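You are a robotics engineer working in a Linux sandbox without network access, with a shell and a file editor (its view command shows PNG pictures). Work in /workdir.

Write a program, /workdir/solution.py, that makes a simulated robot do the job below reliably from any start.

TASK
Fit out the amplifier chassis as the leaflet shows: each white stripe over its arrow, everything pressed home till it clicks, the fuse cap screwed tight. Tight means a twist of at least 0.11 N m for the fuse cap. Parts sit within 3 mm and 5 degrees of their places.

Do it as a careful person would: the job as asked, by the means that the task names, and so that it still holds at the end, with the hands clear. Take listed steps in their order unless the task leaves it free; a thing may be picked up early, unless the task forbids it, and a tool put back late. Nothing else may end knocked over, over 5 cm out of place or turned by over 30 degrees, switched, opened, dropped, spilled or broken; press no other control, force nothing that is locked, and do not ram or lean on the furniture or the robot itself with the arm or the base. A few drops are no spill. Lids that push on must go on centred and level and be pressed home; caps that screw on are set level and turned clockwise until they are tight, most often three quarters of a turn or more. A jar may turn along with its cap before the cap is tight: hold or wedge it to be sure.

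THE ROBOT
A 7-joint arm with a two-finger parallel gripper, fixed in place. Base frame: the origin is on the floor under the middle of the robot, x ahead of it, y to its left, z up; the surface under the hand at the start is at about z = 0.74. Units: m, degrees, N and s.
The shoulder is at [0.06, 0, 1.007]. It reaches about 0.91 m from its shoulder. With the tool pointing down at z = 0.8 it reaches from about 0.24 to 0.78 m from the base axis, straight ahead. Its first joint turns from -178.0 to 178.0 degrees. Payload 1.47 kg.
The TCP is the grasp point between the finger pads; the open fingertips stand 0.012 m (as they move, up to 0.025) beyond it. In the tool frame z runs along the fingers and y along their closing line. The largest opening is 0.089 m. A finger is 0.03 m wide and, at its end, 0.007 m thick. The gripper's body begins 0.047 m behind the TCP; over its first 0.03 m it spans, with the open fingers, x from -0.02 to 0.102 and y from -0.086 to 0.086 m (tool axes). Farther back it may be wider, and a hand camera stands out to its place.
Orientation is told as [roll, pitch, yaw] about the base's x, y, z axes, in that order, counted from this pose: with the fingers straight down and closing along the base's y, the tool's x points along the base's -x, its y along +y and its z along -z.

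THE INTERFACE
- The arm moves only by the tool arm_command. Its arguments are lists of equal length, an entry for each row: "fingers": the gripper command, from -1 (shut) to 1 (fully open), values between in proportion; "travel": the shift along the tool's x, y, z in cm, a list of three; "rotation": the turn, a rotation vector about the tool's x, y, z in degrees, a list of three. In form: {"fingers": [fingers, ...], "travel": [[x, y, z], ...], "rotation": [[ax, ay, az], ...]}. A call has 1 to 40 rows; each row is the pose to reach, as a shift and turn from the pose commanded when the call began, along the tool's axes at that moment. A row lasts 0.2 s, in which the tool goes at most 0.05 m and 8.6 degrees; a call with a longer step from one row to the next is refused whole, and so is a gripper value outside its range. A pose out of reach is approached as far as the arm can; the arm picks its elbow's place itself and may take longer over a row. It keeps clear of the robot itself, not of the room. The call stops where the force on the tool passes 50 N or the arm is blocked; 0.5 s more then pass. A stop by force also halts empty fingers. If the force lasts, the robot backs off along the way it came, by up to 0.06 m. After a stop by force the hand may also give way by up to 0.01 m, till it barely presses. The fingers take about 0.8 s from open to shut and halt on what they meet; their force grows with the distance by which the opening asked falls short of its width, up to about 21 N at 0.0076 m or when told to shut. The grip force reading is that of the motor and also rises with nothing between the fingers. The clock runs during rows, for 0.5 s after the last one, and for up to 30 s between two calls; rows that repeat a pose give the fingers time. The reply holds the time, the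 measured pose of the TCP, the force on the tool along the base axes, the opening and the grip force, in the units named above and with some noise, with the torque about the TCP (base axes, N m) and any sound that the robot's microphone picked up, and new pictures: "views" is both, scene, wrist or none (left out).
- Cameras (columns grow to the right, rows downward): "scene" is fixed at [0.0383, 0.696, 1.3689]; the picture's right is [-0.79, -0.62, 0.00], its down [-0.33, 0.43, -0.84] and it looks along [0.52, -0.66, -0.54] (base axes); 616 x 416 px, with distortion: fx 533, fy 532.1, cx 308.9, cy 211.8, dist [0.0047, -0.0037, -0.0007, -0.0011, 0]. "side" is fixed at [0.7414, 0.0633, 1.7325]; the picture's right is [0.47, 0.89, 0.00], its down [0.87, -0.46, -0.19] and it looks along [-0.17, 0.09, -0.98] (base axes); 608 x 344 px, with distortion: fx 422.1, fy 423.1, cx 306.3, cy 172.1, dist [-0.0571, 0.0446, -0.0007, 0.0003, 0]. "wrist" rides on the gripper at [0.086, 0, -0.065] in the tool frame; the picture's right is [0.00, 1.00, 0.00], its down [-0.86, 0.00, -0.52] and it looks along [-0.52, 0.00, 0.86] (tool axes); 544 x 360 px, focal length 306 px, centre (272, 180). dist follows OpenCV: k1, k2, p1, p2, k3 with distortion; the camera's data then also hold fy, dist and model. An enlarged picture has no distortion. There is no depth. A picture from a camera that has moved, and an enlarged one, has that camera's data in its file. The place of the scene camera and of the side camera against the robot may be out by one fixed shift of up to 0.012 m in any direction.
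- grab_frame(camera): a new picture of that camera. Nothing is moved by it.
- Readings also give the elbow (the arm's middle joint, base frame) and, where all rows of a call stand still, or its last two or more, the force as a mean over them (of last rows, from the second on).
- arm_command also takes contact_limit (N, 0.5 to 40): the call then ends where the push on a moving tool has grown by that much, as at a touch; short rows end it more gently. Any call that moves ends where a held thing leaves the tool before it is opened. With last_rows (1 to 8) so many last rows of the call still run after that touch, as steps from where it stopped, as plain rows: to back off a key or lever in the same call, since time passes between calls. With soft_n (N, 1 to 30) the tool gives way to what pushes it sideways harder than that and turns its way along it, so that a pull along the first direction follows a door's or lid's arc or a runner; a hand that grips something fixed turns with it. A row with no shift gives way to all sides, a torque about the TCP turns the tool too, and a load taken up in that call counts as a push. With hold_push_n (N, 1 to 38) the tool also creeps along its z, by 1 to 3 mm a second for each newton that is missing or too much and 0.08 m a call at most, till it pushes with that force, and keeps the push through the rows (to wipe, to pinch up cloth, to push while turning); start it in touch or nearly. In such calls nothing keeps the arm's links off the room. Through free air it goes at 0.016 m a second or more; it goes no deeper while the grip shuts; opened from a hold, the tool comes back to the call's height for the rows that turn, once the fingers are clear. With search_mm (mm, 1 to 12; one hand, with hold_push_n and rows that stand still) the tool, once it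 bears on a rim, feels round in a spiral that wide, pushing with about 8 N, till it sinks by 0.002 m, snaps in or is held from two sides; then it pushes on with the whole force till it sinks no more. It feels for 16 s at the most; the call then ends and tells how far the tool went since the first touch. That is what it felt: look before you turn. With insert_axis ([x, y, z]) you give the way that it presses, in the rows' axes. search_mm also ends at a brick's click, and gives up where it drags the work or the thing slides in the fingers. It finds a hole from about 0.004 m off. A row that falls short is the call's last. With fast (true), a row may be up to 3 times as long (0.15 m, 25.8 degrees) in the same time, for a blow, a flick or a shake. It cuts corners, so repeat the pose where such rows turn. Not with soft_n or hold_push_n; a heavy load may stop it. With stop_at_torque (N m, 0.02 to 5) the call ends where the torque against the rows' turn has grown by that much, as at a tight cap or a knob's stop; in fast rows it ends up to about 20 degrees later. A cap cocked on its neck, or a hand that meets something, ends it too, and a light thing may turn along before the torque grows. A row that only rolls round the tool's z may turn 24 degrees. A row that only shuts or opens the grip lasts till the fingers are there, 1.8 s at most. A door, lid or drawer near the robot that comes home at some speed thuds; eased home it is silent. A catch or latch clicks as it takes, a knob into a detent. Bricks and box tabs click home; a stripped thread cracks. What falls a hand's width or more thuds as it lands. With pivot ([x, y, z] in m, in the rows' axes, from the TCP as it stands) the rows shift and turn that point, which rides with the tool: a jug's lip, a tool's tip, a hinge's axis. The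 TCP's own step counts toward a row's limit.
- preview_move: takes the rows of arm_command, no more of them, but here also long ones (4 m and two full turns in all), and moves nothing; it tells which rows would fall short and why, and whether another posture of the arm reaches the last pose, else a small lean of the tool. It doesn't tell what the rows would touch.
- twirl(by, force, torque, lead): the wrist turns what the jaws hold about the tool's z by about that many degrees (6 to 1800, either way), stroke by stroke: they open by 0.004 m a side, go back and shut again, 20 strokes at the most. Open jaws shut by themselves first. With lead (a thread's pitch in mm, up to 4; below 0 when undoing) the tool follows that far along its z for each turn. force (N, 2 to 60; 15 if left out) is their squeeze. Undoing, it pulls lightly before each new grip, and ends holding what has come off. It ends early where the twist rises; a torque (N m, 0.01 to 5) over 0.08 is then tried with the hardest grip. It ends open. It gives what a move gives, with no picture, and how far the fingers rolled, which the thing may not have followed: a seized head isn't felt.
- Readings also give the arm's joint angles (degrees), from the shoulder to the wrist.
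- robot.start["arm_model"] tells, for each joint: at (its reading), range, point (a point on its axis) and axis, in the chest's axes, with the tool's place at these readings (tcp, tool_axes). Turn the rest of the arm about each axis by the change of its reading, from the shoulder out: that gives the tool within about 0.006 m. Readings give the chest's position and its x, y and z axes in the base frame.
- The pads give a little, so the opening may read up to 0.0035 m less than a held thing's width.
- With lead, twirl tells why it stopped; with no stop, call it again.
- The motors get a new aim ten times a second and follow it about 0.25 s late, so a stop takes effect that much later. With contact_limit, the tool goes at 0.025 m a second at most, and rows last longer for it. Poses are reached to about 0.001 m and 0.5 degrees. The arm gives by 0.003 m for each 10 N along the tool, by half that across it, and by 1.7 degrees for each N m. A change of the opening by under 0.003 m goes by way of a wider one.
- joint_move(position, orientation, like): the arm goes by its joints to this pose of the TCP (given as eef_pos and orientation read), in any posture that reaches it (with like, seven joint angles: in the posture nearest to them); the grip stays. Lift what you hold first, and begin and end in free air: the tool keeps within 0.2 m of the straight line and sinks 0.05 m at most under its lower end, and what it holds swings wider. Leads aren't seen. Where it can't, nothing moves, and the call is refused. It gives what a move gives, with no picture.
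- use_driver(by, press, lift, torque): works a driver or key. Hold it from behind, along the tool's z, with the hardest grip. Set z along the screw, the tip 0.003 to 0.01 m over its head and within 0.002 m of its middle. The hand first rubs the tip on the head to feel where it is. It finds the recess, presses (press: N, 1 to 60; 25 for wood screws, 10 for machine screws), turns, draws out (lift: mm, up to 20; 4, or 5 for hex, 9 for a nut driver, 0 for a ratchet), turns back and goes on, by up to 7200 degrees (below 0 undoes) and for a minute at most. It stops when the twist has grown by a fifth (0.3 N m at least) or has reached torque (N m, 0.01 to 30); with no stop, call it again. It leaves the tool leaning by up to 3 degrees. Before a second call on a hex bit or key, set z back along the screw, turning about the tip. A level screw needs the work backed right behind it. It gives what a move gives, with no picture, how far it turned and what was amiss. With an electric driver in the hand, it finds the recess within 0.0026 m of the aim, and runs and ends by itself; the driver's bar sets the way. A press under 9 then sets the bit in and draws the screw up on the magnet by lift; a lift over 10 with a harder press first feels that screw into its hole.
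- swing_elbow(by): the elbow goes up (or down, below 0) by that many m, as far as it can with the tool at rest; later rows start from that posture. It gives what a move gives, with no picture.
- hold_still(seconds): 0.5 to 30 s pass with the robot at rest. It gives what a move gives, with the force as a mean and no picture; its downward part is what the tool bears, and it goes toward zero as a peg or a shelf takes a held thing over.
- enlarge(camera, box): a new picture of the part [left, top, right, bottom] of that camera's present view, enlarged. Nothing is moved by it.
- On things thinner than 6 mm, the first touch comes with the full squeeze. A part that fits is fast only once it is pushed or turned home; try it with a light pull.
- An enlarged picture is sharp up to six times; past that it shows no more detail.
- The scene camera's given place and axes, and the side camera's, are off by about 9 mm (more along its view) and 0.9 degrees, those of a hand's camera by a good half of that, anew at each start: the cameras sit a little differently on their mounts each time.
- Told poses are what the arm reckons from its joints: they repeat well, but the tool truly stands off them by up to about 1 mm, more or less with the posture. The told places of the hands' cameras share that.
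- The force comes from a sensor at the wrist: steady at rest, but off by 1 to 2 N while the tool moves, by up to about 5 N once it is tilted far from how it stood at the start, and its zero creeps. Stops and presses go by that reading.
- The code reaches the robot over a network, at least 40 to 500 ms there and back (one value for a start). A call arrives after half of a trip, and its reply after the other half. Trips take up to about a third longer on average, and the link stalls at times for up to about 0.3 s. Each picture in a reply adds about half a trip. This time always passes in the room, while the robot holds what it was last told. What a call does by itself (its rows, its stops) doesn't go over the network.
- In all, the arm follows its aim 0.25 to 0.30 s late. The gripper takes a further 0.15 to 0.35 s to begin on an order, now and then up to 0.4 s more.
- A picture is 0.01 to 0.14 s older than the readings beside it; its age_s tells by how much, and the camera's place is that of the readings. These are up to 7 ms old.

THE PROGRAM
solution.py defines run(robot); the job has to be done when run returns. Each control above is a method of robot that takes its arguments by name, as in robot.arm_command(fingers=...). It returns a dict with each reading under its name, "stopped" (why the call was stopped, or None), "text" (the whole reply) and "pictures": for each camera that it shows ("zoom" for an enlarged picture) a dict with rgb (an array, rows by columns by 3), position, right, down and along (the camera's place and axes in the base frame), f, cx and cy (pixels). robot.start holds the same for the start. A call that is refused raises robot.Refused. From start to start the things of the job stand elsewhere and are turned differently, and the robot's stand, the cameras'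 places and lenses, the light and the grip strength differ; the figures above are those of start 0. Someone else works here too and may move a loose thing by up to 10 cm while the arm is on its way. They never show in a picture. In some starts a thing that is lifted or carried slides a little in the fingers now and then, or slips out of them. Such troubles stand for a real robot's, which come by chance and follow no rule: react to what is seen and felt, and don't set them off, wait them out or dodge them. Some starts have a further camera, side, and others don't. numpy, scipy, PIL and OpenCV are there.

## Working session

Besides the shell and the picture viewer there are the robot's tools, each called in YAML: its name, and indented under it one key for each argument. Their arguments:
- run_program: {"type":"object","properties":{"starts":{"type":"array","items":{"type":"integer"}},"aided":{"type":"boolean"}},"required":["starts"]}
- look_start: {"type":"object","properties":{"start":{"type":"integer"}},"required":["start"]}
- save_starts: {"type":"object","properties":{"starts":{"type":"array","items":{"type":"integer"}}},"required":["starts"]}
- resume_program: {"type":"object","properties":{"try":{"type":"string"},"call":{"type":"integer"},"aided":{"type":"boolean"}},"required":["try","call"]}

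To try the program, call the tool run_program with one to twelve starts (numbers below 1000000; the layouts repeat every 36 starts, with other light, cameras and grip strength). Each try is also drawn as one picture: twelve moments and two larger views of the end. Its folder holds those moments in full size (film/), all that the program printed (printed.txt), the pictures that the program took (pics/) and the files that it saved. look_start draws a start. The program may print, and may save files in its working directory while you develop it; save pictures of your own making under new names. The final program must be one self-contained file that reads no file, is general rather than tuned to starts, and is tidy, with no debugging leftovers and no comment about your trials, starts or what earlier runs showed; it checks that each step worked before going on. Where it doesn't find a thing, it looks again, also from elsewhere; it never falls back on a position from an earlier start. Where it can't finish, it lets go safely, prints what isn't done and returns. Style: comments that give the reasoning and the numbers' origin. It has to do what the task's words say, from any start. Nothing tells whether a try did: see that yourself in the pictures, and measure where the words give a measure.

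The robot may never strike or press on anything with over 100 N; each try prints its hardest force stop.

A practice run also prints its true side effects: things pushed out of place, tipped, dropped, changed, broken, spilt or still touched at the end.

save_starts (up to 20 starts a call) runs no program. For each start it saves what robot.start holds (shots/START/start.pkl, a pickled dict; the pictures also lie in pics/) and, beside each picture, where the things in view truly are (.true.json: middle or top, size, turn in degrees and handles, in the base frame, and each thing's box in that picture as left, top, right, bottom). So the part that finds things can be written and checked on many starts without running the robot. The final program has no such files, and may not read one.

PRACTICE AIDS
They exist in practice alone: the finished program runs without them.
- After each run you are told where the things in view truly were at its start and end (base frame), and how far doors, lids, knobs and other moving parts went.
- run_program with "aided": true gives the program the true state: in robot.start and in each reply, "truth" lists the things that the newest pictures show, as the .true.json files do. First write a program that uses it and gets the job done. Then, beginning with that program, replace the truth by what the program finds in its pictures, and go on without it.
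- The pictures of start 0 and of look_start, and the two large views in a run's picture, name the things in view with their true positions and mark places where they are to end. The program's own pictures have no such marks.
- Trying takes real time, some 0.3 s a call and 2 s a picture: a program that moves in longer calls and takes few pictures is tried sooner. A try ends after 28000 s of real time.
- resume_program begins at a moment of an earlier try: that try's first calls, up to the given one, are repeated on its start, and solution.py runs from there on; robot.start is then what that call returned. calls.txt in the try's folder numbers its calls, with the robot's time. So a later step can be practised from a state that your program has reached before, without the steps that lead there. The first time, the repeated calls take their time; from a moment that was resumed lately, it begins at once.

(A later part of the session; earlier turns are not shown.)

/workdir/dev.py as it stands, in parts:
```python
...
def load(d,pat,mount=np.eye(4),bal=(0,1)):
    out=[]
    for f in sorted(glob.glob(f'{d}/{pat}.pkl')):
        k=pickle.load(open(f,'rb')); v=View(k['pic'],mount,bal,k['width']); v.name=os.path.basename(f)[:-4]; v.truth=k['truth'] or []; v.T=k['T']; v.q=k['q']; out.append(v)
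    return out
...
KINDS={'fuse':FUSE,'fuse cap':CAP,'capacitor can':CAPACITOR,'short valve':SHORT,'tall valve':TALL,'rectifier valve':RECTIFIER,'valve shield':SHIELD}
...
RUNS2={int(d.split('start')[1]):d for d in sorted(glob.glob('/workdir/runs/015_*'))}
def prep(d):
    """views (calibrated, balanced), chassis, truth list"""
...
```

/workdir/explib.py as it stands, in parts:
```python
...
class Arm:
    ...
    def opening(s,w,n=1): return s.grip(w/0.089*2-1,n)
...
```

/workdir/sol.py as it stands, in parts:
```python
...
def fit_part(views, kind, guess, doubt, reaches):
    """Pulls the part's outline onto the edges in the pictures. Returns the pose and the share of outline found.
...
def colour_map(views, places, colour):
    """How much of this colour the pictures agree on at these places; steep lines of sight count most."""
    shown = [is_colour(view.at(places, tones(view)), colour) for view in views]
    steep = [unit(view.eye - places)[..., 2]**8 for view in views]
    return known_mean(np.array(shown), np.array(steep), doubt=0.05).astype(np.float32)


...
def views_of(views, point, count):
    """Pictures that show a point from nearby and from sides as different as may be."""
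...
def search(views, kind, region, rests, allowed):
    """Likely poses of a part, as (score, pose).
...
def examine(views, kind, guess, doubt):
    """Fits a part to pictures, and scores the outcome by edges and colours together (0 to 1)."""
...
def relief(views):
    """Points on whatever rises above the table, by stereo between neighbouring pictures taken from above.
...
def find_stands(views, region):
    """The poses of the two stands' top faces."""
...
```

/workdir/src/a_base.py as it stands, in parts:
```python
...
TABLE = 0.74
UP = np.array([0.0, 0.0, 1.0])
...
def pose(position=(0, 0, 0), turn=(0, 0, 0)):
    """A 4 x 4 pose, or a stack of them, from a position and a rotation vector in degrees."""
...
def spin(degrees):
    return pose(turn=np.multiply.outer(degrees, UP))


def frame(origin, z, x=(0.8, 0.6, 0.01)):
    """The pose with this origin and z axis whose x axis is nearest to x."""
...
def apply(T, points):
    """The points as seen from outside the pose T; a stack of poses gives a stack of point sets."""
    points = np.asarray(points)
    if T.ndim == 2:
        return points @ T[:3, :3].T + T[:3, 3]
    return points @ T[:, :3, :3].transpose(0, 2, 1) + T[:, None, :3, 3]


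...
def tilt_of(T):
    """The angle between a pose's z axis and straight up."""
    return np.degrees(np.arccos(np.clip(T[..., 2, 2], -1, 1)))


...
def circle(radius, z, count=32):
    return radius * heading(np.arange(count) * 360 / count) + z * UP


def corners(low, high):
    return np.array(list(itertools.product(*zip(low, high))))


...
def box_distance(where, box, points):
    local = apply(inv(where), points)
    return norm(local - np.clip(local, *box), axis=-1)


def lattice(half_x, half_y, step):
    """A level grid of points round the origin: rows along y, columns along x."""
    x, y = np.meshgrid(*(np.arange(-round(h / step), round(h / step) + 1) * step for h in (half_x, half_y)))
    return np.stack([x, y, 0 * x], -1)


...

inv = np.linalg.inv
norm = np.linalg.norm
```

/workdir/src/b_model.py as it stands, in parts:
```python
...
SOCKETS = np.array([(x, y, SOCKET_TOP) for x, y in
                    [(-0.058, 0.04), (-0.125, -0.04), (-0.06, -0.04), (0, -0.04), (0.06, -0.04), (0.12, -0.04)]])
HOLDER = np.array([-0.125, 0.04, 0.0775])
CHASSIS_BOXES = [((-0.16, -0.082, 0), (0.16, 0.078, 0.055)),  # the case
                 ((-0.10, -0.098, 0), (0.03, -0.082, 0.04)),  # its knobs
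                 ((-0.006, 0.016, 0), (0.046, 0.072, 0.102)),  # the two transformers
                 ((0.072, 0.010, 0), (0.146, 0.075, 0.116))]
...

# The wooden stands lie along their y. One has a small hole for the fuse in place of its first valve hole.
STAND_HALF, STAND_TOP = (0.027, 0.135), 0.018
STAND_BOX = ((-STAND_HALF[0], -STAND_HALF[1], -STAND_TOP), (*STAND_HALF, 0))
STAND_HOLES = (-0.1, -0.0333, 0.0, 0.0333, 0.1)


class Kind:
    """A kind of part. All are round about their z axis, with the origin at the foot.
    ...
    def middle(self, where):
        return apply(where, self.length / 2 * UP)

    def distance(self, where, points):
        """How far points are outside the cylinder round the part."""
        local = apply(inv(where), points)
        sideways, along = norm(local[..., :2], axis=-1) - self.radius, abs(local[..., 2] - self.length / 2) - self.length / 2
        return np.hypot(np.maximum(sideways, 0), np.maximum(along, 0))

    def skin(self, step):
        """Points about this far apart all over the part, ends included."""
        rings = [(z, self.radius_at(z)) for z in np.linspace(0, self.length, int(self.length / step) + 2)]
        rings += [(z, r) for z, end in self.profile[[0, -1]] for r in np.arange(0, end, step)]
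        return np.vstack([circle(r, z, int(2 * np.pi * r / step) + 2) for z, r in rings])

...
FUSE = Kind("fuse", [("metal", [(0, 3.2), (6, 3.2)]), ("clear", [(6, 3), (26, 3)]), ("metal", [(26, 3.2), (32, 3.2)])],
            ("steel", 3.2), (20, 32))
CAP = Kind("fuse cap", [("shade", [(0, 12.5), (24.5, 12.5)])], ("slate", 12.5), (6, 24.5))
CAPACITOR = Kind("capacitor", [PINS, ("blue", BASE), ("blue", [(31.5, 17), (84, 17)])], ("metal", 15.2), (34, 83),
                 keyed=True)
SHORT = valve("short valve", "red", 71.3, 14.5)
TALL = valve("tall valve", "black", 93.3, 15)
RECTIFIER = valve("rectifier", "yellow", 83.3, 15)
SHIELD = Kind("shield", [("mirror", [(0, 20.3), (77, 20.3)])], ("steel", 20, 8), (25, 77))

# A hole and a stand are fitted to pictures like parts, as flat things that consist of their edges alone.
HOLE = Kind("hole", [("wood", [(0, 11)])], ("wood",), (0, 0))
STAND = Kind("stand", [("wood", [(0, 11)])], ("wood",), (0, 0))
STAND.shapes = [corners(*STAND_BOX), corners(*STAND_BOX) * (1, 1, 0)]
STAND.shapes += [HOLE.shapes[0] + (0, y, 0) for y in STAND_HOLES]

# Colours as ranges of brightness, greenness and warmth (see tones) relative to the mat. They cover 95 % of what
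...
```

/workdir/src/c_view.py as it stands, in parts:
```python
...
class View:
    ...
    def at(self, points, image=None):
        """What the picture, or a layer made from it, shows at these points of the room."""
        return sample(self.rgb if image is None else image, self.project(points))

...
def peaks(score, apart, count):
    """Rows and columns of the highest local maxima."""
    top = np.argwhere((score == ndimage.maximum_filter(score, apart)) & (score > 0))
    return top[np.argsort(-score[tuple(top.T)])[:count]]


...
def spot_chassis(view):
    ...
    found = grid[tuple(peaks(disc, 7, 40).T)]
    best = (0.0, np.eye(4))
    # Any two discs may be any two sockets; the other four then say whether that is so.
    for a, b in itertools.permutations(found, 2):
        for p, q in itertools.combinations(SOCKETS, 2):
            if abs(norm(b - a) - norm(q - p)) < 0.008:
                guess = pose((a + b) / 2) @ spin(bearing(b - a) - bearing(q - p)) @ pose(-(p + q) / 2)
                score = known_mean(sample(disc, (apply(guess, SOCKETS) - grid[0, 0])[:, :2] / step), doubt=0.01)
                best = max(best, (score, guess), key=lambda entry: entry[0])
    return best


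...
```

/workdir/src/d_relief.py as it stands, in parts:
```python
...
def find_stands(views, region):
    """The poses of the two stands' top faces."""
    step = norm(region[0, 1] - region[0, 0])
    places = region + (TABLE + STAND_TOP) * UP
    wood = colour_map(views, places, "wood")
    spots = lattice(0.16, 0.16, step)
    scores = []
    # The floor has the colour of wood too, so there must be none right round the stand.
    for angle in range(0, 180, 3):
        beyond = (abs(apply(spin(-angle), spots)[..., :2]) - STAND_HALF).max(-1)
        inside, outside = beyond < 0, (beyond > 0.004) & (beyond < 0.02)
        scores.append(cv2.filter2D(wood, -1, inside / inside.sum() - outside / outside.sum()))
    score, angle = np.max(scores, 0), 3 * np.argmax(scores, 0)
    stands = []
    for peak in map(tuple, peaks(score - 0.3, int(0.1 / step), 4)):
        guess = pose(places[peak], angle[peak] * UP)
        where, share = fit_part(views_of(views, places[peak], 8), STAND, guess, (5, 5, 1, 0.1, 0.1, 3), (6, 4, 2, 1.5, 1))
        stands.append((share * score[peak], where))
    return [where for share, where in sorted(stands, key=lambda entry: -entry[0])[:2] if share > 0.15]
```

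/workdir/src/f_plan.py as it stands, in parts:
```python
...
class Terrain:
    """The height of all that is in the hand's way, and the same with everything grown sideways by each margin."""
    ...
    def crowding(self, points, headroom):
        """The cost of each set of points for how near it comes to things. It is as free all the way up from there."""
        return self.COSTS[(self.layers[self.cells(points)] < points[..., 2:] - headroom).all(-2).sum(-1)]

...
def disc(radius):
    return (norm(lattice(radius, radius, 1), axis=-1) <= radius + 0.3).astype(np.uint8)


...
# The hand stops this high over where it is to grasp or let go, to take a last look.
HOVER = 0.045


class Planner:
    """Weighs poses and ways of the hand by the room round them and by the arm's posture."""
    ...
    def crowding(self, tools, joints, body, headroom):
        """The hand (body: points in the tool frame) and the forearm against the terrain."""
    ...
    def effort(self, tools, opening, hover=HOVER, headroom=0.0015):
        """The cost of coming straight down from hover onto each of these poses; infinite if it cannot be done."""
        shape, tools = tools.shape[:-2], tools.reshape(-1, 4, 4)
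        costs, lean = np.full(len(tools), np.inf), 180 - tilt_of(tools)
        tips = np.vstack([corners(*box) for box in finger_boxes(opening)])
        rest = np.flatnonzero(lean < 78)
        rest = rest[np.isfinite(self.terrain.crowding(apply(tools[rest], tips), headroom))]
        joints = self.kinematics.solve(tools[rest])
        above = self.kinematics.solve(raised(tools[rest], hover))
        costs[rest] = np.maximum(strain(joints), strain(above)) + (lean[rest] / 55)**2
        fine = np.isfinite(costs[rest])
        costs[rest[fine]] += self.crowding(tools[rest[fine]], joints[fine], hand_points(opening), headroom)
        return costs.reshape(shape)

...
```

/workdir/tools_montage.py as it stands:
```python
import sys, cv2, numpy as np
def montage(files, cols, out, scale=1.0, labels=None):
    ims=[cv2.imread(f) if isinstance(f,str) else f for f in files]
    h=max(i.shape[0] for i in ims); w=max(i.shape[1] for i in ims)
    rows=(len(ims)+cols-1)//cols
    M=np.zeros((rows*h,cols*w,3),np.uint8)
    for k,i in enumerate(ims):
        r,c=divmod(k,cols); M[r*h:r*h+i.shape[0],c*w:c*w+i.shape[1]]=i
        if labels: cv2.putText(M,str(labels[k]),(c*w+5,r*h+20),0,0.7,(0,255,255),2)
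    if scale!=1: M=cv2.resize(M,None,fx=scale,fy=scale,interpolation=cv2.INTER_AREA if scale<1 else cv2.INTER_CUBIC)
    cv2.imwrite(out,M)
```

View /workdir/start0/pics/000_scene.png

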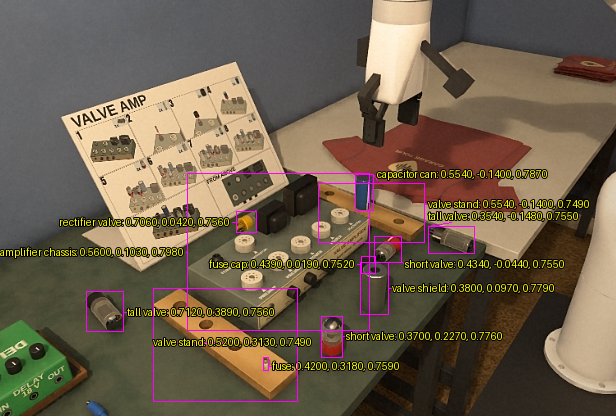

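View /workdir/start0/pics/000_side.png

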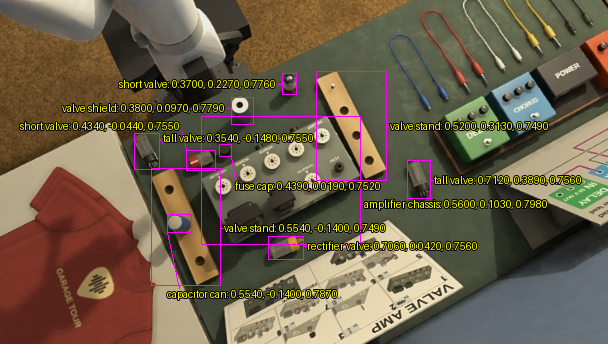

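```bash
cd /workdir && ./px <<'E'
from dev import *
ims=[]
for s in (11,23,25,4):
    V,ch,T=prep(RUNS2[s]); P=pickle.load(open('tmp/rel%d.pkl'%s,'rb'))
    high=P[P[:,2]>TABLE+.13]
    for it in range(6):
        c=high.mean(0); n=np.linalg.svd(high-c,full_matrices=False)[2][2]
        d=abs((high-c)@n); high=high[d<max(.004,np.percentile(d,80))]
    F=frame(c,n*np.sign(n[2]),UP); L=apply(inv(F),P); on=(abs(L[:,2])<.004)&(P[:,2]>TABLE+.06)
    print(s,len(high),tilt_of(F).round(1),np.percentile(L[on],[0,.5,99.5,100],axis=0)[:,:2].T.round(3),P[:,2].max().round(3),'foot',(TABLE-c[2])/F[2,0],[t['name'] for t in T if 'leaf' in t['name']])
    G=lattice(.25,.3,.001); im=np.zeros(G.shape); cnt=np.zeros(G.shape[:2]+(1,))
    for v in V:
        a=v.at(apply(F,G)); k=np.isfinite(a[...,:1]); im+=np.nan_to_num(a); cnt+=k
    im=(im/np.maximum(cnt,1)).astype(np.uint8)[:,:,::-1].copy()
    for x,y,_ in L[on][::7]: cv2.circle(im,(int(x*1000+250),int(y*1000+300)),1,(0,0,255),-1)
    ims.append(cv2.rotate(im,cv2.ROTATE_90_COUNTERCLOCKWISE))
    region=lattice(.48,.48,.004)+np.r_[ch[:2,3],0]
    for w in find_stands(V,region):
        o=[]
        for y in STAND_HOLES:
            h=w@pose((0,y,0)); near=views_of(V,h[:3,3],6)
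            sh=fit_part(near,HOLE,h,(1,1,.3,.1,.1,.01),(2,1.5,1))[1]
            wd=colour_map(near,apply(h,circle(.006,0,8)),'wood').mean()
            fs=examine(near,FUSE,w@pose((0,y,-.015)),(2,2,1,2,2,.01))[0] if abs(y)>.09 else 0
            o.append('%.2f/%.2f/%.2f'%(sh,wd,fs))
        print('  ',o)
cv2.imwrite('tmp/m.png',np.vstack([np.hstack(ims[:2]),np.hstack(ims[2:])]))
E
```

```text
11 11450 60.2 [[-0.127 -0.124  0.068  0.073]
 [-0.215 -0.206  0.217  0.223]] 0.971 foot -0.1936472718576412 ['leaflet']
   ['0.67/0.58/0.06', '0.66/0.62/0.00', '0.01/0.98/0.00', '0.65/0.65/0.00', '0.01/0.82/0.35']
   ['0.12/0.77/0.04', '0.11/0.99/0.00', '0.83/0.50/0.00', '0.01/0.98/0.00', '0.09/0.70/0.04']
23 13878 60.1 [[-0.132 -0.13   0.052  0.062]
 [-0.209 -0.204  0.218  0.226]] 0.967 foot -0.19930801319170588 ['leaflet']
   ['0.68/0.39/0.07', '0.67/0.47/0.00', '0.01/0.98/0.00', '0.57/0.57/0.00', '0.06/0.84/0.19']
   ['0.11/0.78/0.05', '0.01/0.99/0.00', '0.81/0.32/0.00', '0.01/0.98/0.00', '0.12/0.69/0.05']
25 7992 61.0 [[-0.116 -0.114  0.038  0.043]
 [-0.263 -0.258  0.17   0.177]] 0.937 foot -0.18291844965828985 ['leaflet']
   ['0.47/0.33/0.07', '0.47/0.45/0.00', '0.01/0.99/0.00', '0.47/0.53/0.00', '0.06/0.86/0.21']
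   ['0.12/0.77/0.04', '0.02/0.98/0.00', '0.70/0.38/0.00', '0.01/0.98/0.00', '0.09/0.64/0.04']
4 181 47.5 [[-0.057 -0.054  0.003  0.006]
 [-0.271 -0.19   0.08   0.081]] 0.878 foot -0.17885471653769286 ['leaflet']
   ['0.77/0.31/0.08', '0.66/0.36/0.00', '0.01/0.98/0.00', '0.71/0.52/0.00', '0.05/0.86/0.20']
   ['0.13/0.74/0.05', '0.02/0.98/0.00', '0.85/0.34/0.00', '0.01/0.98/0.00', '0.11/0.65/0.05']
```

View /workdir/tmp/m.png

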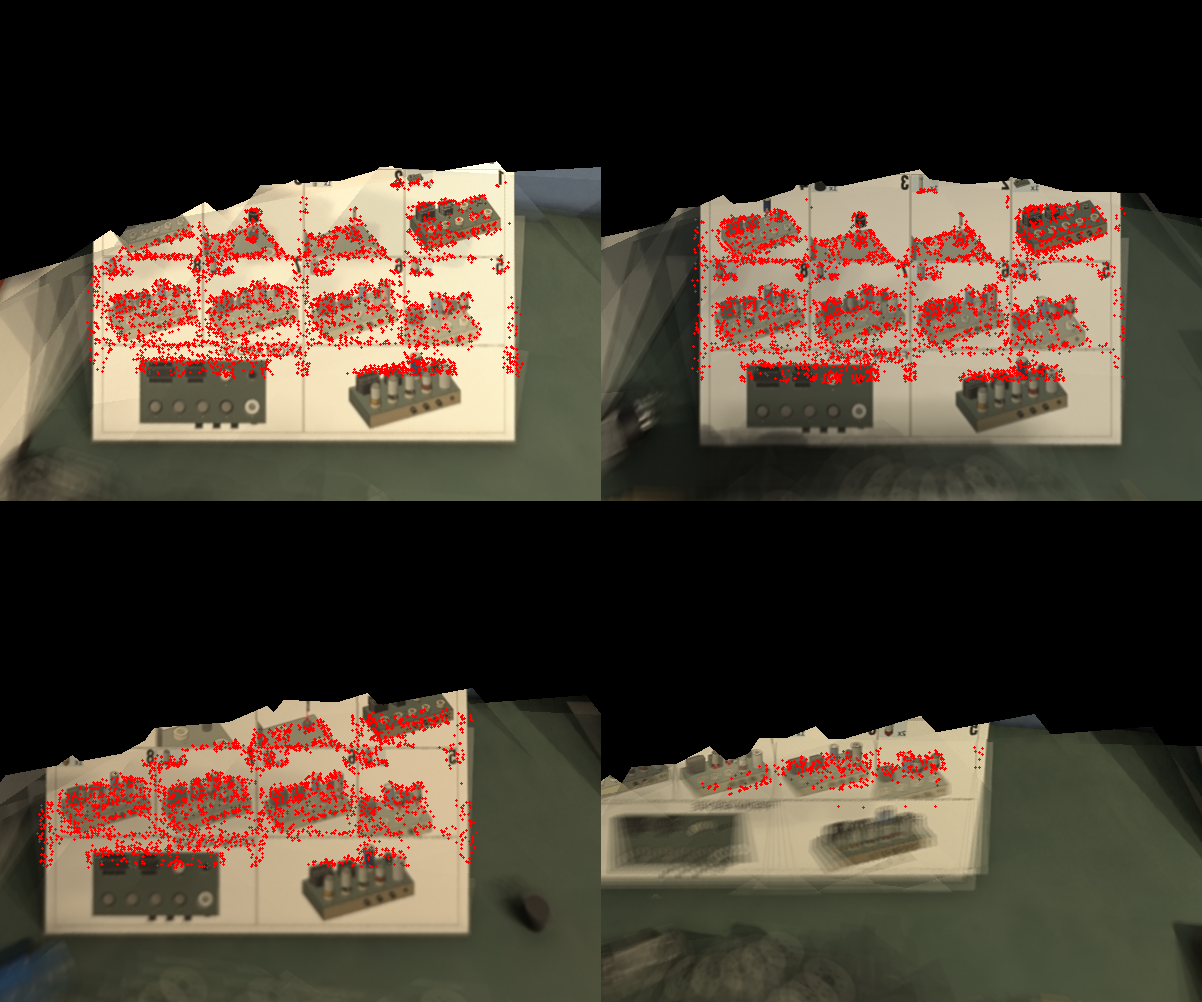

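```bash
cd /workdir && ./px <<'E'
from dev import *
ims=[]
for s in (11,23,25,4,16,30):
    V,ch,T=prep(RUNS2[s])
    region=lattice(.48,.48,.004)+np.r_[ch[:2,3],0]
    for w in find_stands(V,region):
        o=[]
        for y in np.arange(-.12,.121,.004):
            h=w@pose((0,y,0)); near=views_of(V,h[:3,3],6)
            p,sh=fit_part(near,HOLE,h,(3,3,.3,.1,.1,.01),(3,2,1.5,1))
            q=apply(inv(w),p[:3,3])*1e3
            if sh>.4 and all(abs(q[1]-a[1])>5 for a in o): o.append(np.r_[q,sh])
        print(s,[tuple(np.round(a,1).tolist()) for a in o])
        G=lattice(.035,.145,.0007); v=views_of(V,w[:3,3],1)[0]
        ims.append(np.nan_to_num(v.at(apply(w,G)))[:,:,::-1].astype(np.uint8))
cv2.imwrite('tmp/m.png',np.hstack(ims))
E
```

```text
11 [(-0.5, -102.2, 0.0, 0.4), (-0.3, -33.1, -0.1, 0.7), (-0.2, 34.3, -0.1, 0.7)]
11 [(0.7, -90.0, -0.2, 0.8), (-1.0, -4.2, -0.0, 0.4), (0.6, 89.6, -0.1, 0.8)]
23 [(-0.5, -99.6, -0.0, 0.7), (-0.1, -33.5, -0.1, 0.6), (-0.1, 34.4, -0.1, 0.6)]
23 [(-1.2, -94.2, -0.0, 0.4), (-0.1, -0.1, -0.1, 0.8), (-1.1, 85.9, -0.0, 0.4)]
25 [(-1.5, -100.2, -0.1, 0.5), (-0.5, -34.3, -0.1, 0.5), (-0.8, 33.5, -0.1, 0.5)]
25 [(-0.5, -90.2, -0.1, 0.7), (-0.4, -0.6, -0.1, 0.7), (-0.5, 89.2, -0.1, 0.6)]
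4 [(-0.6, -100.2, -0.0, 0.8), (-0.2, -33.2, -0.1, 0.7), (-0.2, 34.9, -0.1, 0.7)]
4 [(-0.1, -90.3, -0.1, 0.9), (-0.3, -0.0, -0.1, 0.8), (-0.1, 89.8, -0.1, 0.9)]
16 [(-0.4, -89.9, -0.1, 0.7), (-0.2, 0.1, -0.1, 0.7), (-0.5, 88.6, -0.0, 0.5)]
16 [(-0.2, -101.8, -0.1, 0.4), (-0.1, -34.6, -0.0, 0.4), (0.2, 33.4, -0.0, 0.4)]
30 [(-0.8, -104.2, -0.0, 0.4), (-0.5, -33.3, -0.1, 0.7), (-0.2, 34.0, -0.1, 0.7)]
30 [(0.1, -90.1, -0.1, 0.9), (0.7, -4.2, -0.0, 0.5), (-0.8, 3.9, -0.0, 0.4), (0.1, 89.7, -0.1, 0.9)]
```

View /workdir/tmp/m.png

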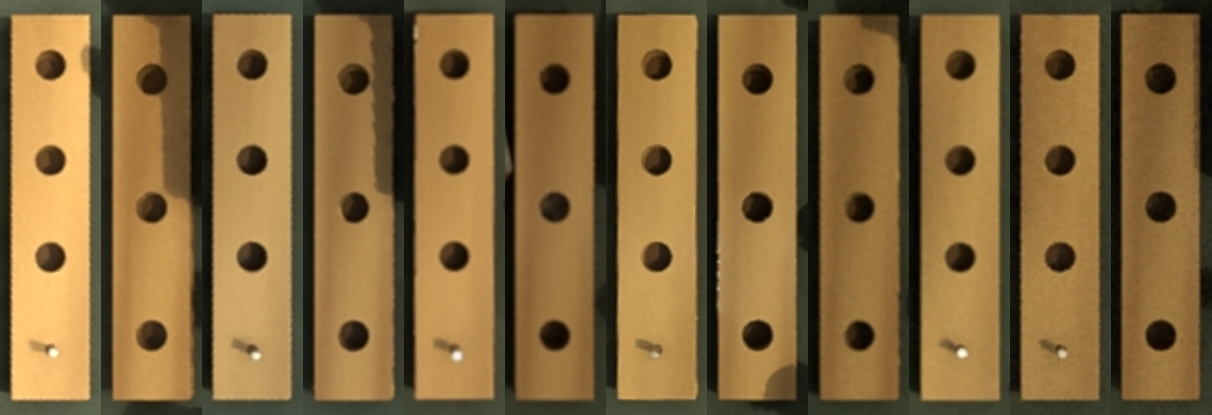

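```bash
cd /workdir && python3 - <<'E'
import re
p='src/b_model.py'; s=open(p).read()
s=s.replace('''# The wooden stands lie along their y. One has a small hole for the fuse in place of its first valve hole.
STAND_HALF, STAND_TOP = (0.027, 0.135), 0.018
STAND_BOX = ((-STAND_HALF[0], -STAND_HALF[1], -STAND_TOP), (*STAND_HALF, 0))
STAND_HOLES = (-0.1, -0.0333, 0.0, 0.0333, 0.1)
''','''# The frame of a wooden stand is in its top face, with y along it.
STAND_HALF, STAND_TOP = (0.027, 0.135), 0.018
STAND_BOX = ((-STAND_HALF[0], -STAND_HALF[1], -STAND_TOP), (*STAND_HALF, 0))
''')
s=s.replace('''# A hole and a stand are fitted to pictures like parts, as flat things that consist of their edges alone.
HOLE = Kind("hole", [("wood", [(0, 11)])], ("wood",), (0, 0))
STAND = Kind("stand", [("wood", [(0, 11)])], ("wood",), (0, 0))
STAND.shapes = [corners(*STAND_BOX), corners(*STAND_BOX) * (1, 1, 0)]
STAND.shapes += [HOLE.shapes[0] + (0, y, 0) for y in STAND_HOLES]
''','''

def stand_with(holes):
    """A stand is fitted to pictures like a part, as a flat thing that consists of its edges alone."""
    kind = Kind("stand", [("wood", [(0, 11)])], ("wood",), (0, 0))
    kind.holes = np.outer(holes, (0, 1, 0))
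    kind.shapes = [corners(*STAND_BOX), corners(*STAND_BOX) * (1, 1, 0)] + list(kind.shapes[0] + kind.holes[:, None])
    return kind


# One stand is divided into three places, the other into four, of which the last is a small hole for the fuse.
PLAIN_STAND, FUSE_STAND = stand_with((-0.09, 0, 0.09)), stand_with((-0.10125, -0.03375, 0.03375))
FUSE_IN_STAND = pose((0, 0.10125, -0.015))
''')
open(p,'w').write(s)
p='src/d_relief.py'; s=open(p).read()
s=s.replace('''    """The poses of the two stands' top faces."""''','''    """The two stands, each as its kind and pose."""''')
a=s.index('    stands = []'); 
s=s[:a]+'''    stands = []
    for peak in map(tuple, peaks(score - 0.3, int(0.1 / step), 4)):
        near, fits = views_of(views, places[peak], 8), []
        for kind, turn in ((PLAIN_STAND, 0), (FUSE_STAND, 0), (FUSE_STAND, 180)):
            guess = pose(places[peak], (angle[peak] + turn) * UP)
            where, share = fit_part(near, kind, guess, (5, 5, 1, 0.1, 0.1, 3), (6, 4, 2, 1.5, 1))
            fits.append((share * score[peak], kind, where))
        stands.append(best_of(fits))
    return [(kind, where) for share, kind, where in sorted(stands, key=lambda entry: -entry[0])[:2] if share > 0.15]


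def leaflet(points):
    """Points all over the leaflet, an A3 card that leans at 60 degrees; its top lies beyond the survey's sight."""
    points = points[points[:, 2] > TABLE + 0.07][::3]
    best = points[:0]
    for slope in pose(TABLE * UP) @ spin(np.arange(360)) @ pose(turn=(0, -60, 0)):
        # The slope's x runs up the card, so the points on the card share their z.
        local = apply(inv(slope), points)
        layer = np.bincount((local[:, 2] / 0.008 + 400).astype(int), minlength=1).argmax()
        on = local[abs(local[:, 2] / 0.008 + 399.5 - layer) < 0.7]
        if len(on) > max(len(best), 60):
            best, card = on, slope
    if not len(best):
        return best
    left, right = np.percentile(best[:, 1], (1, 99))
    sheet = lattice(0.16, (right - left) / 2 + 0.01, 0.003) + (0.16, (left + right) / 2, np.median(best[:, 2]))
    sheet = apply(card, sheet.reshape(-1, 3))
    return sheet[sheet[:, 2] > TABLE + 0.1]
'''
open(p,'w').write(s)
p='src/a_base.py'; s=open(p).read()
s=s.replace('''inv = np.linalg.inv''','''def best_of(entries):
    """The entry whose first item is greatest."""
    return max(entries, key=lambda entry: entry[0])


inv = np.linalg.inv''')
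open(p,'w').write(s)
p='src/c_view.py'; s=open(p).read()
s=s.replace("best = max(best, (score, guess), key=lambda entry: entry[0])","best = best_of([best, (score, guess)])")
open(p,'w').write(s)
E
./px <<'E'
from dev import *
for s in sorted(RUNS2):
    V,ch,T=prep(RUNS2[s]); P=pickle.load(open('tmp/rel%d.pkl'%s,'rb'))
    for b in CHASSIS_BOXES: P=P[box_distance(ch,b,P)>.008]
    t0=time.time(); L=leaflet(P); t1=time.time()
    region=lattice(.48,.48,.004)+np.r_[ch[:2,3],0]
    S=find_stands(V,region); o=''
    for k,w in S:
        g=min((t for t in T if t['name']=='valve stand'),key=lambda t:norm(w[:2,3]-t['centre'][:2]))
        o+=' %s'%(((w[:3,3]-g['centre']-.009*UP)*1e3).round(1))
        if k is FUSE_STAND:
            g=[t for t in T if t['name']=='fuse']
            o+=' fuse %s'%((FUSE.middle(w@FUSE_IN_STAND)-g[0]['centre'])*1e3).round(1) if g else 'nofuse'
    g=[t for t in T if t['name']=='leaflet']
    print(s,o,len(L),L.mean(0).round(2) if len(L) else '',np.ptp(L,axis=0).round(2) if len(L) else '',g[0]['centre'] if g else '','%.1f'%(t1-t0))
E
```

```text
4  [-0.5  0.3  0.2] fuse [-1.2 -0.1  0.1] [-0.1  1.3 -0.6] 0   [0.927, 0.428, 0.873] 0.0
11  [ 0.3 -1.4  1. ] [ 0.6 -0.8  1.9] fuse [-0.3 -2.1  2. ] 0   [0.841, 0.365, 0.873] 0.1
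16  [ 0.3 -1.   0.4] [ 0.9 -2.2  0.6] fuse [-0.3 -2.2  0.6] 0   [0.884, 0.118, 0.873] 0.1
23  [ 0.5 -0.7  0.6] [ 0.3 -1.1  0.9] fuse [-0.4 -1.6  1. ] 0   [0.682, 0.573, 0.873] 0.1
25  [-0.3  3.   0.4] [-1.2  1.2  1.7] fuse [-1.7  0.5  1.5] 0   [0.84, 0.471, 0.873] 0.1
26  [-0.8 -0.5 -0.1] [-0.8 -0.9  0.1] fuse [-2.1 -0.9  0.1] 0   [0.884, -0.043, 0.873] 0.1
29  [-1.1 -0.8 -0.1] [-1.4 -1.6  0.1] fuse [-1.8 -0.2  0.1] 0   [0.574, -0.697, 0.873] 0.1
30  [ 0.1  0.3 -1.1] [-0.1  0.9 -0.1] fuse [-1.4  1.2 -0.1] 0   [0.736, -0.258, 0.873] 0.1
32  [0.7 0.6 2.2] fuse [-0.9 -1.   2.1] [-0.1  0.1  1.4] 0   [0.748, 0.513, 0.873] 0.1
35  [0.4 0.  0.3] fuse [-0.9 -0.1  0.2] [1.5 0.2 0.5] 0   [0.859, -0.196, 0.873] 0.1
```

```bash
cd /workdir && python3 - <<'E'
p='src/b_model.py'; s=open(p).read()
s=s.replace("(-0.10125, -0.03375, 0.03375)","(-0.1005, -0.0335, 0.0335)").replace("(0, 0.10125, -0.015)","(0, 0.1005, -0.015)")
open(p,'w').write(s)
p='src/d_relief.py'; s=open(p).read()
a=s.index('    left, right = np.percentile')
s=s[:a]+'''    (left, right), depth = np.percentile(best[:, 1], (1, 99)), np.median(best[:, 2])
    # Its upper part is added, from 0.1 m up the card to a little beyond its edges.
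    middle = (0.21 - depth / np.tan(np.radians(60)), (left + right) / 2, depth)
    return apply(card, lattice(0.11, (right - left) / 2 + 0.01, 0.003).reshape(-1, 3) + middle)
'''
open(p,'w').write(s)
E
./px <<'E'
from dev import *
for s in sorted(RUNS2):
    V,ch,T=prep(RUNS2[s]); P=pickle.load(open('tmp/rel%d.pkl'%s,'rb'))
    for b in CHASSIS_BOXES: P=P[box_distance(ch,b,P)>.008]
    L=leaflet(P)
    g=[t for t in T if t['name']=='leaflet']
    print(s,len(L),L.mean(0).round(2) if len(L) else '',np.ptp(L,axis=0).round(2) if len(L) else '',L[:,2].max().round(3),g[0]['centre'],g[0]['size'])
E
grep -rh "heard" runs/01[234]_start0/printed.txt runs/00*/printed.txt | head -5 | cut -c1-600; grep -rh "stopped in row" runs/*/printed.txt | head -3 | cut -c1-500; grep -rh "twist at" runs/*/printed.txt | head -2 | cut -c1-700
```

```text
4 9675 [0.91 0.46 0.92] [0.33 0.37 0.19] 1.018 [0.927, 0.428, 0.873] [0.42, 0.193, 0.265]
11 10875 [0.85 0.37 0.92] [0.35 0.41 0.19] 1.018 [0.841, 0.365, 0.873] [0.42, 0.193, 0.265]
16 11025 [0.89 0.12 0.92] [0.13 0.44 0.19] 1.018 [0.884, 0.118, 0.873] [0.42, 0.193, 0.265]
23 10875 [0.69 0.57 0.92] [0.38 0.39 0.19] 1.018 [0.682, 0.573, 0.873] [0.42, 0.193, 0.265]
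25 11025 [0.84 0.48 0.92] [0.38 0.4  0.19] 1.018 [0.84, 0.471, 0.873] [0.42, 0.193, 0.265]
26 10575 [ 0.89 -0.04  0.92] [0.16 0.43 0.19] 1.018 [0.884, -0.043, 0.873] [0.42, 0.193, 0.265]
29 9975 [ 0.56 -0.72  0.92] [0.38 0.33 0.19] 1.018 [0.574, -0.697, 0.873] [0.42, 0.193, 0.265]
30 10875 [ 0.74 -0.26  0.92] [0.16 0.44 0.19] 1.018 [0.736, -0.258, 0.873] [0.42, 0.193, 0.265]
32 11025 [0.75 0.52 0.92] [0.41 0.36 0.19] 1.018 [0.748, 0.513, 0.873] [0.42, 0.193, 0.265]
35 11025 [ 0.86 -0.19  0.92] [0.16 0.45 0.19] 1.018 [0.859, -0.196, 0.873] [0.42, 0.193, 0.265]
t2 [0.5289, 0.1633, 0.8565] [0.0, -0.2, -63.5] F [1.2, 0.3, -1.7] M [0.04, -0.03, -0.02] w 0.0284 ['heard: snap', 'stopped in row 12: the force on the tool changed by as much '] TRUE ([0.529, 0.163, 0.835], -82.0, 0, [0.8, 0.871])
u2 [0.5284, 0.1653, 0.8757] [-0.1, 0.0, -63.5] F [0.3, 0.1, -0.4] M [-0.02, 0.04, -0.01] w 0.0284 ['heard: pop'] TRUE ([0.528, 0.165, 0.854], -82.0, 0, [0.819, 0.89])
t3 [0.5289, 0.1634, 0.8563] [-0.3, 0.0, -71.4] F [-2.1, -1.5, -0.9] M [0.01, -0.05, 0.0] w 0.0284 ['heard: snap', 'stopped in row 12: the force on the tool changed by as much '] TRUE ([0.529, 0.163, 0.835], -90.0, 0, [0.8, 0.871])
u3 [0.5318, 0.165, 0.8765] [0.2, 0.1, -71.4] F [0.3, -0.1, 0.1] M [0.02, 0.05, 0.0] w 0.0284 ['heard: pop'] TRUE ([0.532, 0.165, 0.855], -90.0, 0, [0.819, 0.891])
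t5 [0.5288, 0.1633, 0.8564] [0.1, 0.0, -71.4] F [0.7, -0.2, 0.3] M [-0.02, 0.06, -0.02] w 0.0284 ['heard: snap', 'stopped in row 13: the force on the tool changed by as much '] TRUE ([0.529, 0.163, 0.835], -90.0, 0, [0.8, 0.871])
MOVE clock: 17.1 | eef_pos: [0.6085, 0.2289, 0.843] | orientation: [0.0, -0.1, 0.0] | contact_force: [0.2, -0.8, 0.6] | wrist_torque: [-0.03, -0.02, 0.0] | width: 0.0065 | grip_force: 20.5 | joint angles: [160.1, -46.5, -123.7, 92.9, -42.2, 64.1, -132.4] | elbow: [0.294, -0.0379, 1.1879] | joints allow a turn about the tool's z of: [310.0, -50.0] | chest position: [-0.0, 0.0, 1.0071] | chest axes: [[1.0, 0.0, 0.0], [0.0, 1.0, 0.0], [0.0, 0.0, 1.0]] | stopped in row 9: the force on the tool chang
clock: 17.1 | eef_pos: [0.6085, 0.2289, 0.843] | orientation: [0.0, -0.1, 0.0] | contact_force: [0.2, -0.8, 0.6] | wrist_torque: [-0.03, -0.02, 0.0] | width: 0.0065 | grip_force: 20.5 | stopped in row 9: the force on the tool changed by as much as was asked; the commanded pose now lies on the row's line, as far along as the tool got
MOVE clock: 25.3 | eef_pos: [0.6089, 0.2293, 0.8558] | orientation: [0.0, 0.0, 0.0] | contact_force: [0.3, -0.1, 0.8] | wrist_torque: [0.01, 0.04, 0.0] | width: 0.0 | grip_force: 15.2 | joint angles: [159.8, -45.8, -122.7, 92.1, -41.5, 65.6, -132.8] | elbow: [0.2911, -0.038, 1.191] | joints allow a turn about the tool's z of: [310.0, -50.0] | chest position: [-0.0, 0.0, 1.0071] | chest axes: [[1.0, 0.0, 0.0], [0.0, 1.0, 0.0], [0.0, 0.0, 1.0]] | stopped in row 13: the force on the tool changed by
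twirl 137.2 [0.6089, 0.2285, 0.8431] [-0.3, 0.2, -173.7] F [-0.1, 0.1, -0.3] M [-0.01, -0.02, -0.01] w 0.0375 0.0 ['mean force: [-0.05, -0.03, -0.24]', 'fingers rolled: 342.0', 'strokes: 5', 'stopped: the twist at the wrist rose to the torque asked for']
```

```bash
cd /workdir && grep -rh "twirl" runs/*/printed.txt | cut -c1-420 | head; grep -n "heard\|def show\|def rep" explib.py exp/*.py | head; cat runs/013_start0/calls.txt | head -8 | cut -c1-200; ls runs/013_start0 runs/013_start0/film | head -40
```

```text
twirl 100.2 [0.6084, 0.2286, 0.8433] [0.0, 0.0, -179.7] F [0.4, -0.1, 0.2] M [0.01, 0.06, 0.0] w 0.0381 0.0 ['mean force: [0.23, 0.04, 0.03]', 'fingers rolled: 720.0', 'strokes: 6']
twirl 137.2 [0.6089, 0.2285, 0.8431] [-0.3, 0.2, -173.7] F [-0.1, 0.1, -0.3] M [-0.01, -0.02, -0.01] w 0.0375 0.0 ['mean force: [-0.05, -0.03, -0.24]', 'fingers rolled: 342.0', 'strokes: 5', 'stopped: the twist at the wrist rose to the torque asked for']
1 0.9 s arm_command
2 5.3 s arm_command
3 7.0 s joint_move
4 8.6 s arm_command
5 10.2 s arm_command
6 12.8 s arm_command
7 14.5 s arm_command
8 16.6 s arm_command
runs/013_start0:
calls.txt
film
film.png
g.pkl
g.png
lift.pkl
lift.png
pics
printed.txt
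solution.py
t0.pkl
t0.png
t1.pkl
t1.png
t2.pkl
t2.png
t3.pkl
t3.png
t4.pkl
t4.png
t5.pkl
t5.png
u0.pkl
u0.png
u1.pkl
u1.png
u2.pkl
u2.png
u3.pkl
u3.png
u4.pkl
u4.png
u5.pkl
u5.png

runs/013_start0/film:
00_0s.png
01_5s.png
02_13s.png
```

```bash
cd /workdir && cat > src/g_bench.py <<'E'


# ---------------------------------------------------------------- what is known of the bench

class Part:
    """A loose part. Its frame has x up while it lies, and x on the stripe once it stands and is aligned."""

    def __init__(self, kind, where):
        self.kind, self.pose = kind, where
        self.aligned, self.pressed, self.fitted = not kind.keyed, False, False

    @property
    def middle(self):
        return self.kind.middle(self.pose)

    @property
    def upright(self):
        return tilt_of(self.pose) < 12


class Place:
    """Somewhere to put a part: its pose there, how far it sinks in on the way, and what it is put into."""

    def __init__(self, name, where, entry):
        self.name, self.pose, self.entry = name, where, entry
        self.hover = max(HOVER, entry + 0.025)


# The leaflet's steps: the part, where it goes, the height of its foot when home, and how far it sinks to get there.
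STEPS = [(FUSE, "holder", HOLDER, 0.059, 0.0185),
         (CAP, "thread", HOLDER, 0.073, 0.0045),
         (CAPACITOR, "socket", SOCKETS[0], 0.060, 0.012),
         (SHORT, "socket", SOCKETS[1], 0.060, 0.012),
         (SHORT, "socket", SOCKETS[2], 0.060, 0.012),
         (SHIELD, "socket", SOCKETS[1], 0.058, 0.074),
         (TALL, "socket", SOCKETS[3], 0.060, 0.012),
         (TALL, "socket", SOCKETS[4], 0.060, 0.012),
         (RECTIFIER, "socket", SOCKETS[5], 0.060, 0.012)]


@functools.cache
def surface_of(kind):
    return kind.skin(0.0013)


def lid_of(box):
    """Points on the top of a box, close enough to leave no cell of a terrain out."""
    low, high = np.array(box)
    return lattice(*(high - low)[:2] / 2, 0.0013).reshape(-1, 3) + np.r_[(low + high)[:2] / 2, high[2]]


class Bench:
    """The chassis, the stands and the parts, and as points all else that stands about."""

    def __init__(self):
        self.chassis, self.stands, self.parts = None, [], []
        self.clutter = self.clearings = np.zeros((0, 3))
        self.letdowns = []

    def seat(self, step):
        _, name, (x, y, _), height, entry = step
        return Place(name, self.chassis @ pose((x, y, height), -90 * UP), entry)

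    def boxes(self):
        return [(self.chassis, box) for box in CHASSIS_BOXES] + [(where, STAND_BOX) for _, where in self.stands]

    def terrain(self, without=()):
        points = [apply(where, lid_of(box)) for where, box in self.boxes()]
        points += [apply(part.pose, surface_of(part.kind)) for part in self.parts if part not in without]
        points += [self.clutter + shift for shift in lattice(0.002, 0.002, 0.002).reshape(-1, 3)]
        return Terrain(self.chassis[:3, 3], np.vstack(points))

    def vacant(self, places, user=None):
        """Those of the places at which no part stands, other than the user."""
        feet = [part.pose[:2, 3] for part in self.parts if part is not user]
        return [place for place in places if all(norm(place[:2, 3] - foot) > 0.02 for foot in feet)]

    def holes(self, user):
        """The free holes of the stands. A valve rests in one on its base, 13.5 mm above its foot."""
        holes = [where @ pose(hole - 0.0135 * UP) for kind, where in self.stands for hole in kind.holes]
        return [Place("hole", hole, 0.0135) for hole in self.vacant(holes, user)]

    def explain(self, part):
        """Stereo makes things up to 7 mm fatter than they are; points that near a part are the part itself."""
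        self.clutter = self.clutter[part.kind.distance(part.pose, self.clutter) > 0.012]

    def take_stock(self, views):
        """Finds the stands, the parts that are not fitted yet, and the clutter, in pictures taken from above."""
        region = lattice(0.48, 0.48, 0.004) + self.chassis[:3, 3] * (1, 1, 0)
        self.stands, self.clutter = find_stands(views, region), relief(views)
        for where, box in self.boxes():
            self.clutter = self.clutter[box_distance(where, box, self.clutter) > 0.009]
        self.parts = [part for part in self.parts if part.fitted]
        for part in self.parts:
            self.explain(part)
        bulk = KDTree(self.clutter)
        found = []
        for kind in self.missing():
            rests = [(0, TABLE + 0.001)] + [(90, TABLE)] * kind.keyed
            if kind is FUSE:
                guesses = [where @ FUSE_IN_STAND for stand, where in self.stands if stand is FUSE_STAND]
                # Being thin and partly clear, it scores about half of what the other parts do.
                fits = [examine(views_of(views, guess[:3, 3], 6), kind, guess, (2, 2, 1, 2, 2, 0.01)) for guess in guesses]
                found += [(2.5 * score, kind, where) for score, where in fits]
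            else:
                fits = search(views, kind, region, rests, lambda point: bulk.query(point, [10])[0][0] < 0.028)
                found += [(score, kind, where) for score, where in fits]
        self.adopt(found, 0.45)
        for kind in self.missing():
            # It may lean on something, lie on the chassis or a stand, or be too low to show in the relief.
            rests = [(tilt, TABLE + 0.001) for tilt in (0, 30, 50, 70, 90, 110, 180)]
            rests += [(90, TABLE + STAND_TOP), (90, TABLE + 0.055), (90, TABLE + 0.068), (0, TABLE + 0.064)]
            found += [(score, kind, where) for score, where in search(views, kind, region, rests, lambda point: True)]
        self.adopt(found, 0.25)
        self.clutter = np.vstack([self.clutter, leaflet(self.clutter)])
        mat = colour_map(views, region + TABLE * UP, "mat")
        self.clearings = region[cv2.erode(mat, disc(0.05 / 0.004), borderValue=0) > 0.4] + TABLE * UP

    def missing(self):
        kinds = [step[0] for step in STEPS]
        return [kind for kind in dict.fromkeys(kinds) if sum(part.kind is kind for part in self.parts) < kinds.count(kind)]

    def adopt(self, found, least):
        """Takes the best finds as parts: no two in one place, and warier of places where a close look found nothing."""
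        def trust(entry):
            score, kind, where = entry
            return score * 0.7**sum(other is kind and norm(spot - kind.middle(where)) < 0.02 for other, spot in self.letdowns)

        for _, kind, where in sorted(filter(lambda entry: trust(entry) > least, found), key=trust, reverse=True):
            core = apply(where, np.outer((0.2, 0.5, 0.8), kind.length * UP))
            if kind in self.missing() and all(part.kind.distance(part.pose, core).min() > 0.5 * kind.radius for part in self.parts):
                self.parts.append(Part(kind, where))
                self.explain(self.parts[-1])
E
cat >> src/f_plan.py <<'E'

    def grips(self, kind, where, grasps):
        """For grasps of a part at this pose: their cost, and the better of a roomy and a narrow opening."""
        roomy = self.effort(where @ grasps, kind.width + ROOMY)
        narrow = np.full(roomy.shape, np.inf)
        narrow[roomy > 2] = self.effort(where @ grasps[roomy > 2], kind.width + NARROW) + 1.5
        return np.minimum(roomy, narrow), kind.width + np.where(roomy <= narrow, ROOMY, NARROW)
E
python3 - <<'E'
p='/workdir/src/f_plan.py'; s=open(p).read()
s=s.replace('''HOVER = 0.045
''','''HOVER = 0.045
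# How much wider than a part the fingers open: as a rule, where there is little room, and to let go.
ROOMY, NARROW, RELEASE = 0.014, 0.006, 0.008
''')
s=s.replace('''        rest = rest[np.isfinite(self.terrain.crowding(apply(tools[rest], tips), headroom))]
        joints''','''        rest = rest[np.isfinite(self.terrain.crowding(apply(tools[rest], tips), headroom))]
        if not len(rest):
            return costs.reshape(shape)
        joints''')
open(p,'w').write(s)
E
cat > t_bench.py <<'E'
from dev import *
def one(s):
    V,ch,T=prep(RUNS2[s]); P=pickle.load(open('tmp/rel%d.pkl'%s,'rb')); t0=time.time()
    sol.relief=lambda v:P
    b=Bench(); b.chassis=ch; b.take_stock(V); out='%d'%s
    name={v:k for k,v in KINDS.items()}
    for p in b.parts:
        G=[t for t in T if t['name']==name[p.kind]]
        g=min(G,key=lambda g:norm(p.middle-g['centre']))
        out+=' %s %.0f/%.0f'%(p.kind.name[:5],norm(p.middle-g['centre'])*1e3,tilt_of(p.pose)-g['tilt'])
    pickle.dump((ch,[(k is FUSE_STAND,w) for k,w in b.stands],[(name[p.kind],p.pose) for p in b.parts],b.clutter,b.clearings,T),open('tmp/bench%d.pkl'%s,'wb'))
    return out+' miss %s clear %d %.0fs'%([k.name for k in b.missing()],len(b.clearings),time.time()-t0)
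if __name__=='__main__':
    cv2.setNumThreads(1)
    from multiprocessing import Pool
    with Pool(2) as p:
        for o in p.imap(one,[int(a) for a in sys.argv[1:]] or sorted(RUNS2)): print(o,flush=True)
E
OMP_NUM_THREADS=1 python3 t_bench.py
```

```text
4 capac 1/2 shiel 2/1 short 3/2 recti 1/1 tall  2/-1 short 3/1 tall  3/-2 fuse  2/1 fuse 1/1 miss [] clear 2241 21s
11 fuse 2/0 capac 2/2 recti 2/-1 short 2/1 short 2/1 shiel 2/1 tall  2/-1 fuse  1/2 tall  1/-3 miss [] clear 1994 22s
16 capac 5/3 shiel 2/2 short 3/1 recti 3/-0 fuse 3/2 tall  3/-1 tall  3/-1 fuse  2/4 short 2/1 miss [] clear 2049 21s
23 shiel 2/0 short 2/1 short 2/0 capac 1/2 fuse  2/6 recti 1/0 tall  2/0 tall  1/-1 fuse 1/1 miss [] clear 1074 21s
25 shiel 3/0 short 3/1 short 3/1 recti 2/2 capac 3/2 tall  1/-0 fuse  5/5 tall  4/-1 fuse 2/0 miss [] clear 1759 21s
26 short 1/1 shiel 2/0 short 2/1 fuse  3/5 capac 1/4 recti 3/-2 tall  3/-2 fuse 2/1 tall  158/-56 miss [] clear 1085 34s
29 fuse 1/1 recti 2/-2 tall  2/-2 short 2/1 short 3/1 shiel 3/0 tall  1/-1 fuse  4/1 capac 1/-0 miss [] clear 1981 21s
30 shiel 3/0 fuse 1/1 capac 1/2 short 3/2 short 2/-0 tall  2/-0 fuse  2/1 recti 1/-1 tall  2/-3 miss [] clear 540 20s
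32 shiel 1/0 fuse 1/1 short 3/1 capac 1/1 recti 1/1 fuse  3/6 tall  2/-0 tall  2/1 short 1/1 miss [] clear 1351 21s
35 fuse 1/1 recti 1/-2 tall  2/-1 capac 2/1 tall  1/-2 shiel 2/1 fuse  1/3 short 1/1 short 2/0 miss [] clear 2977 20s
```

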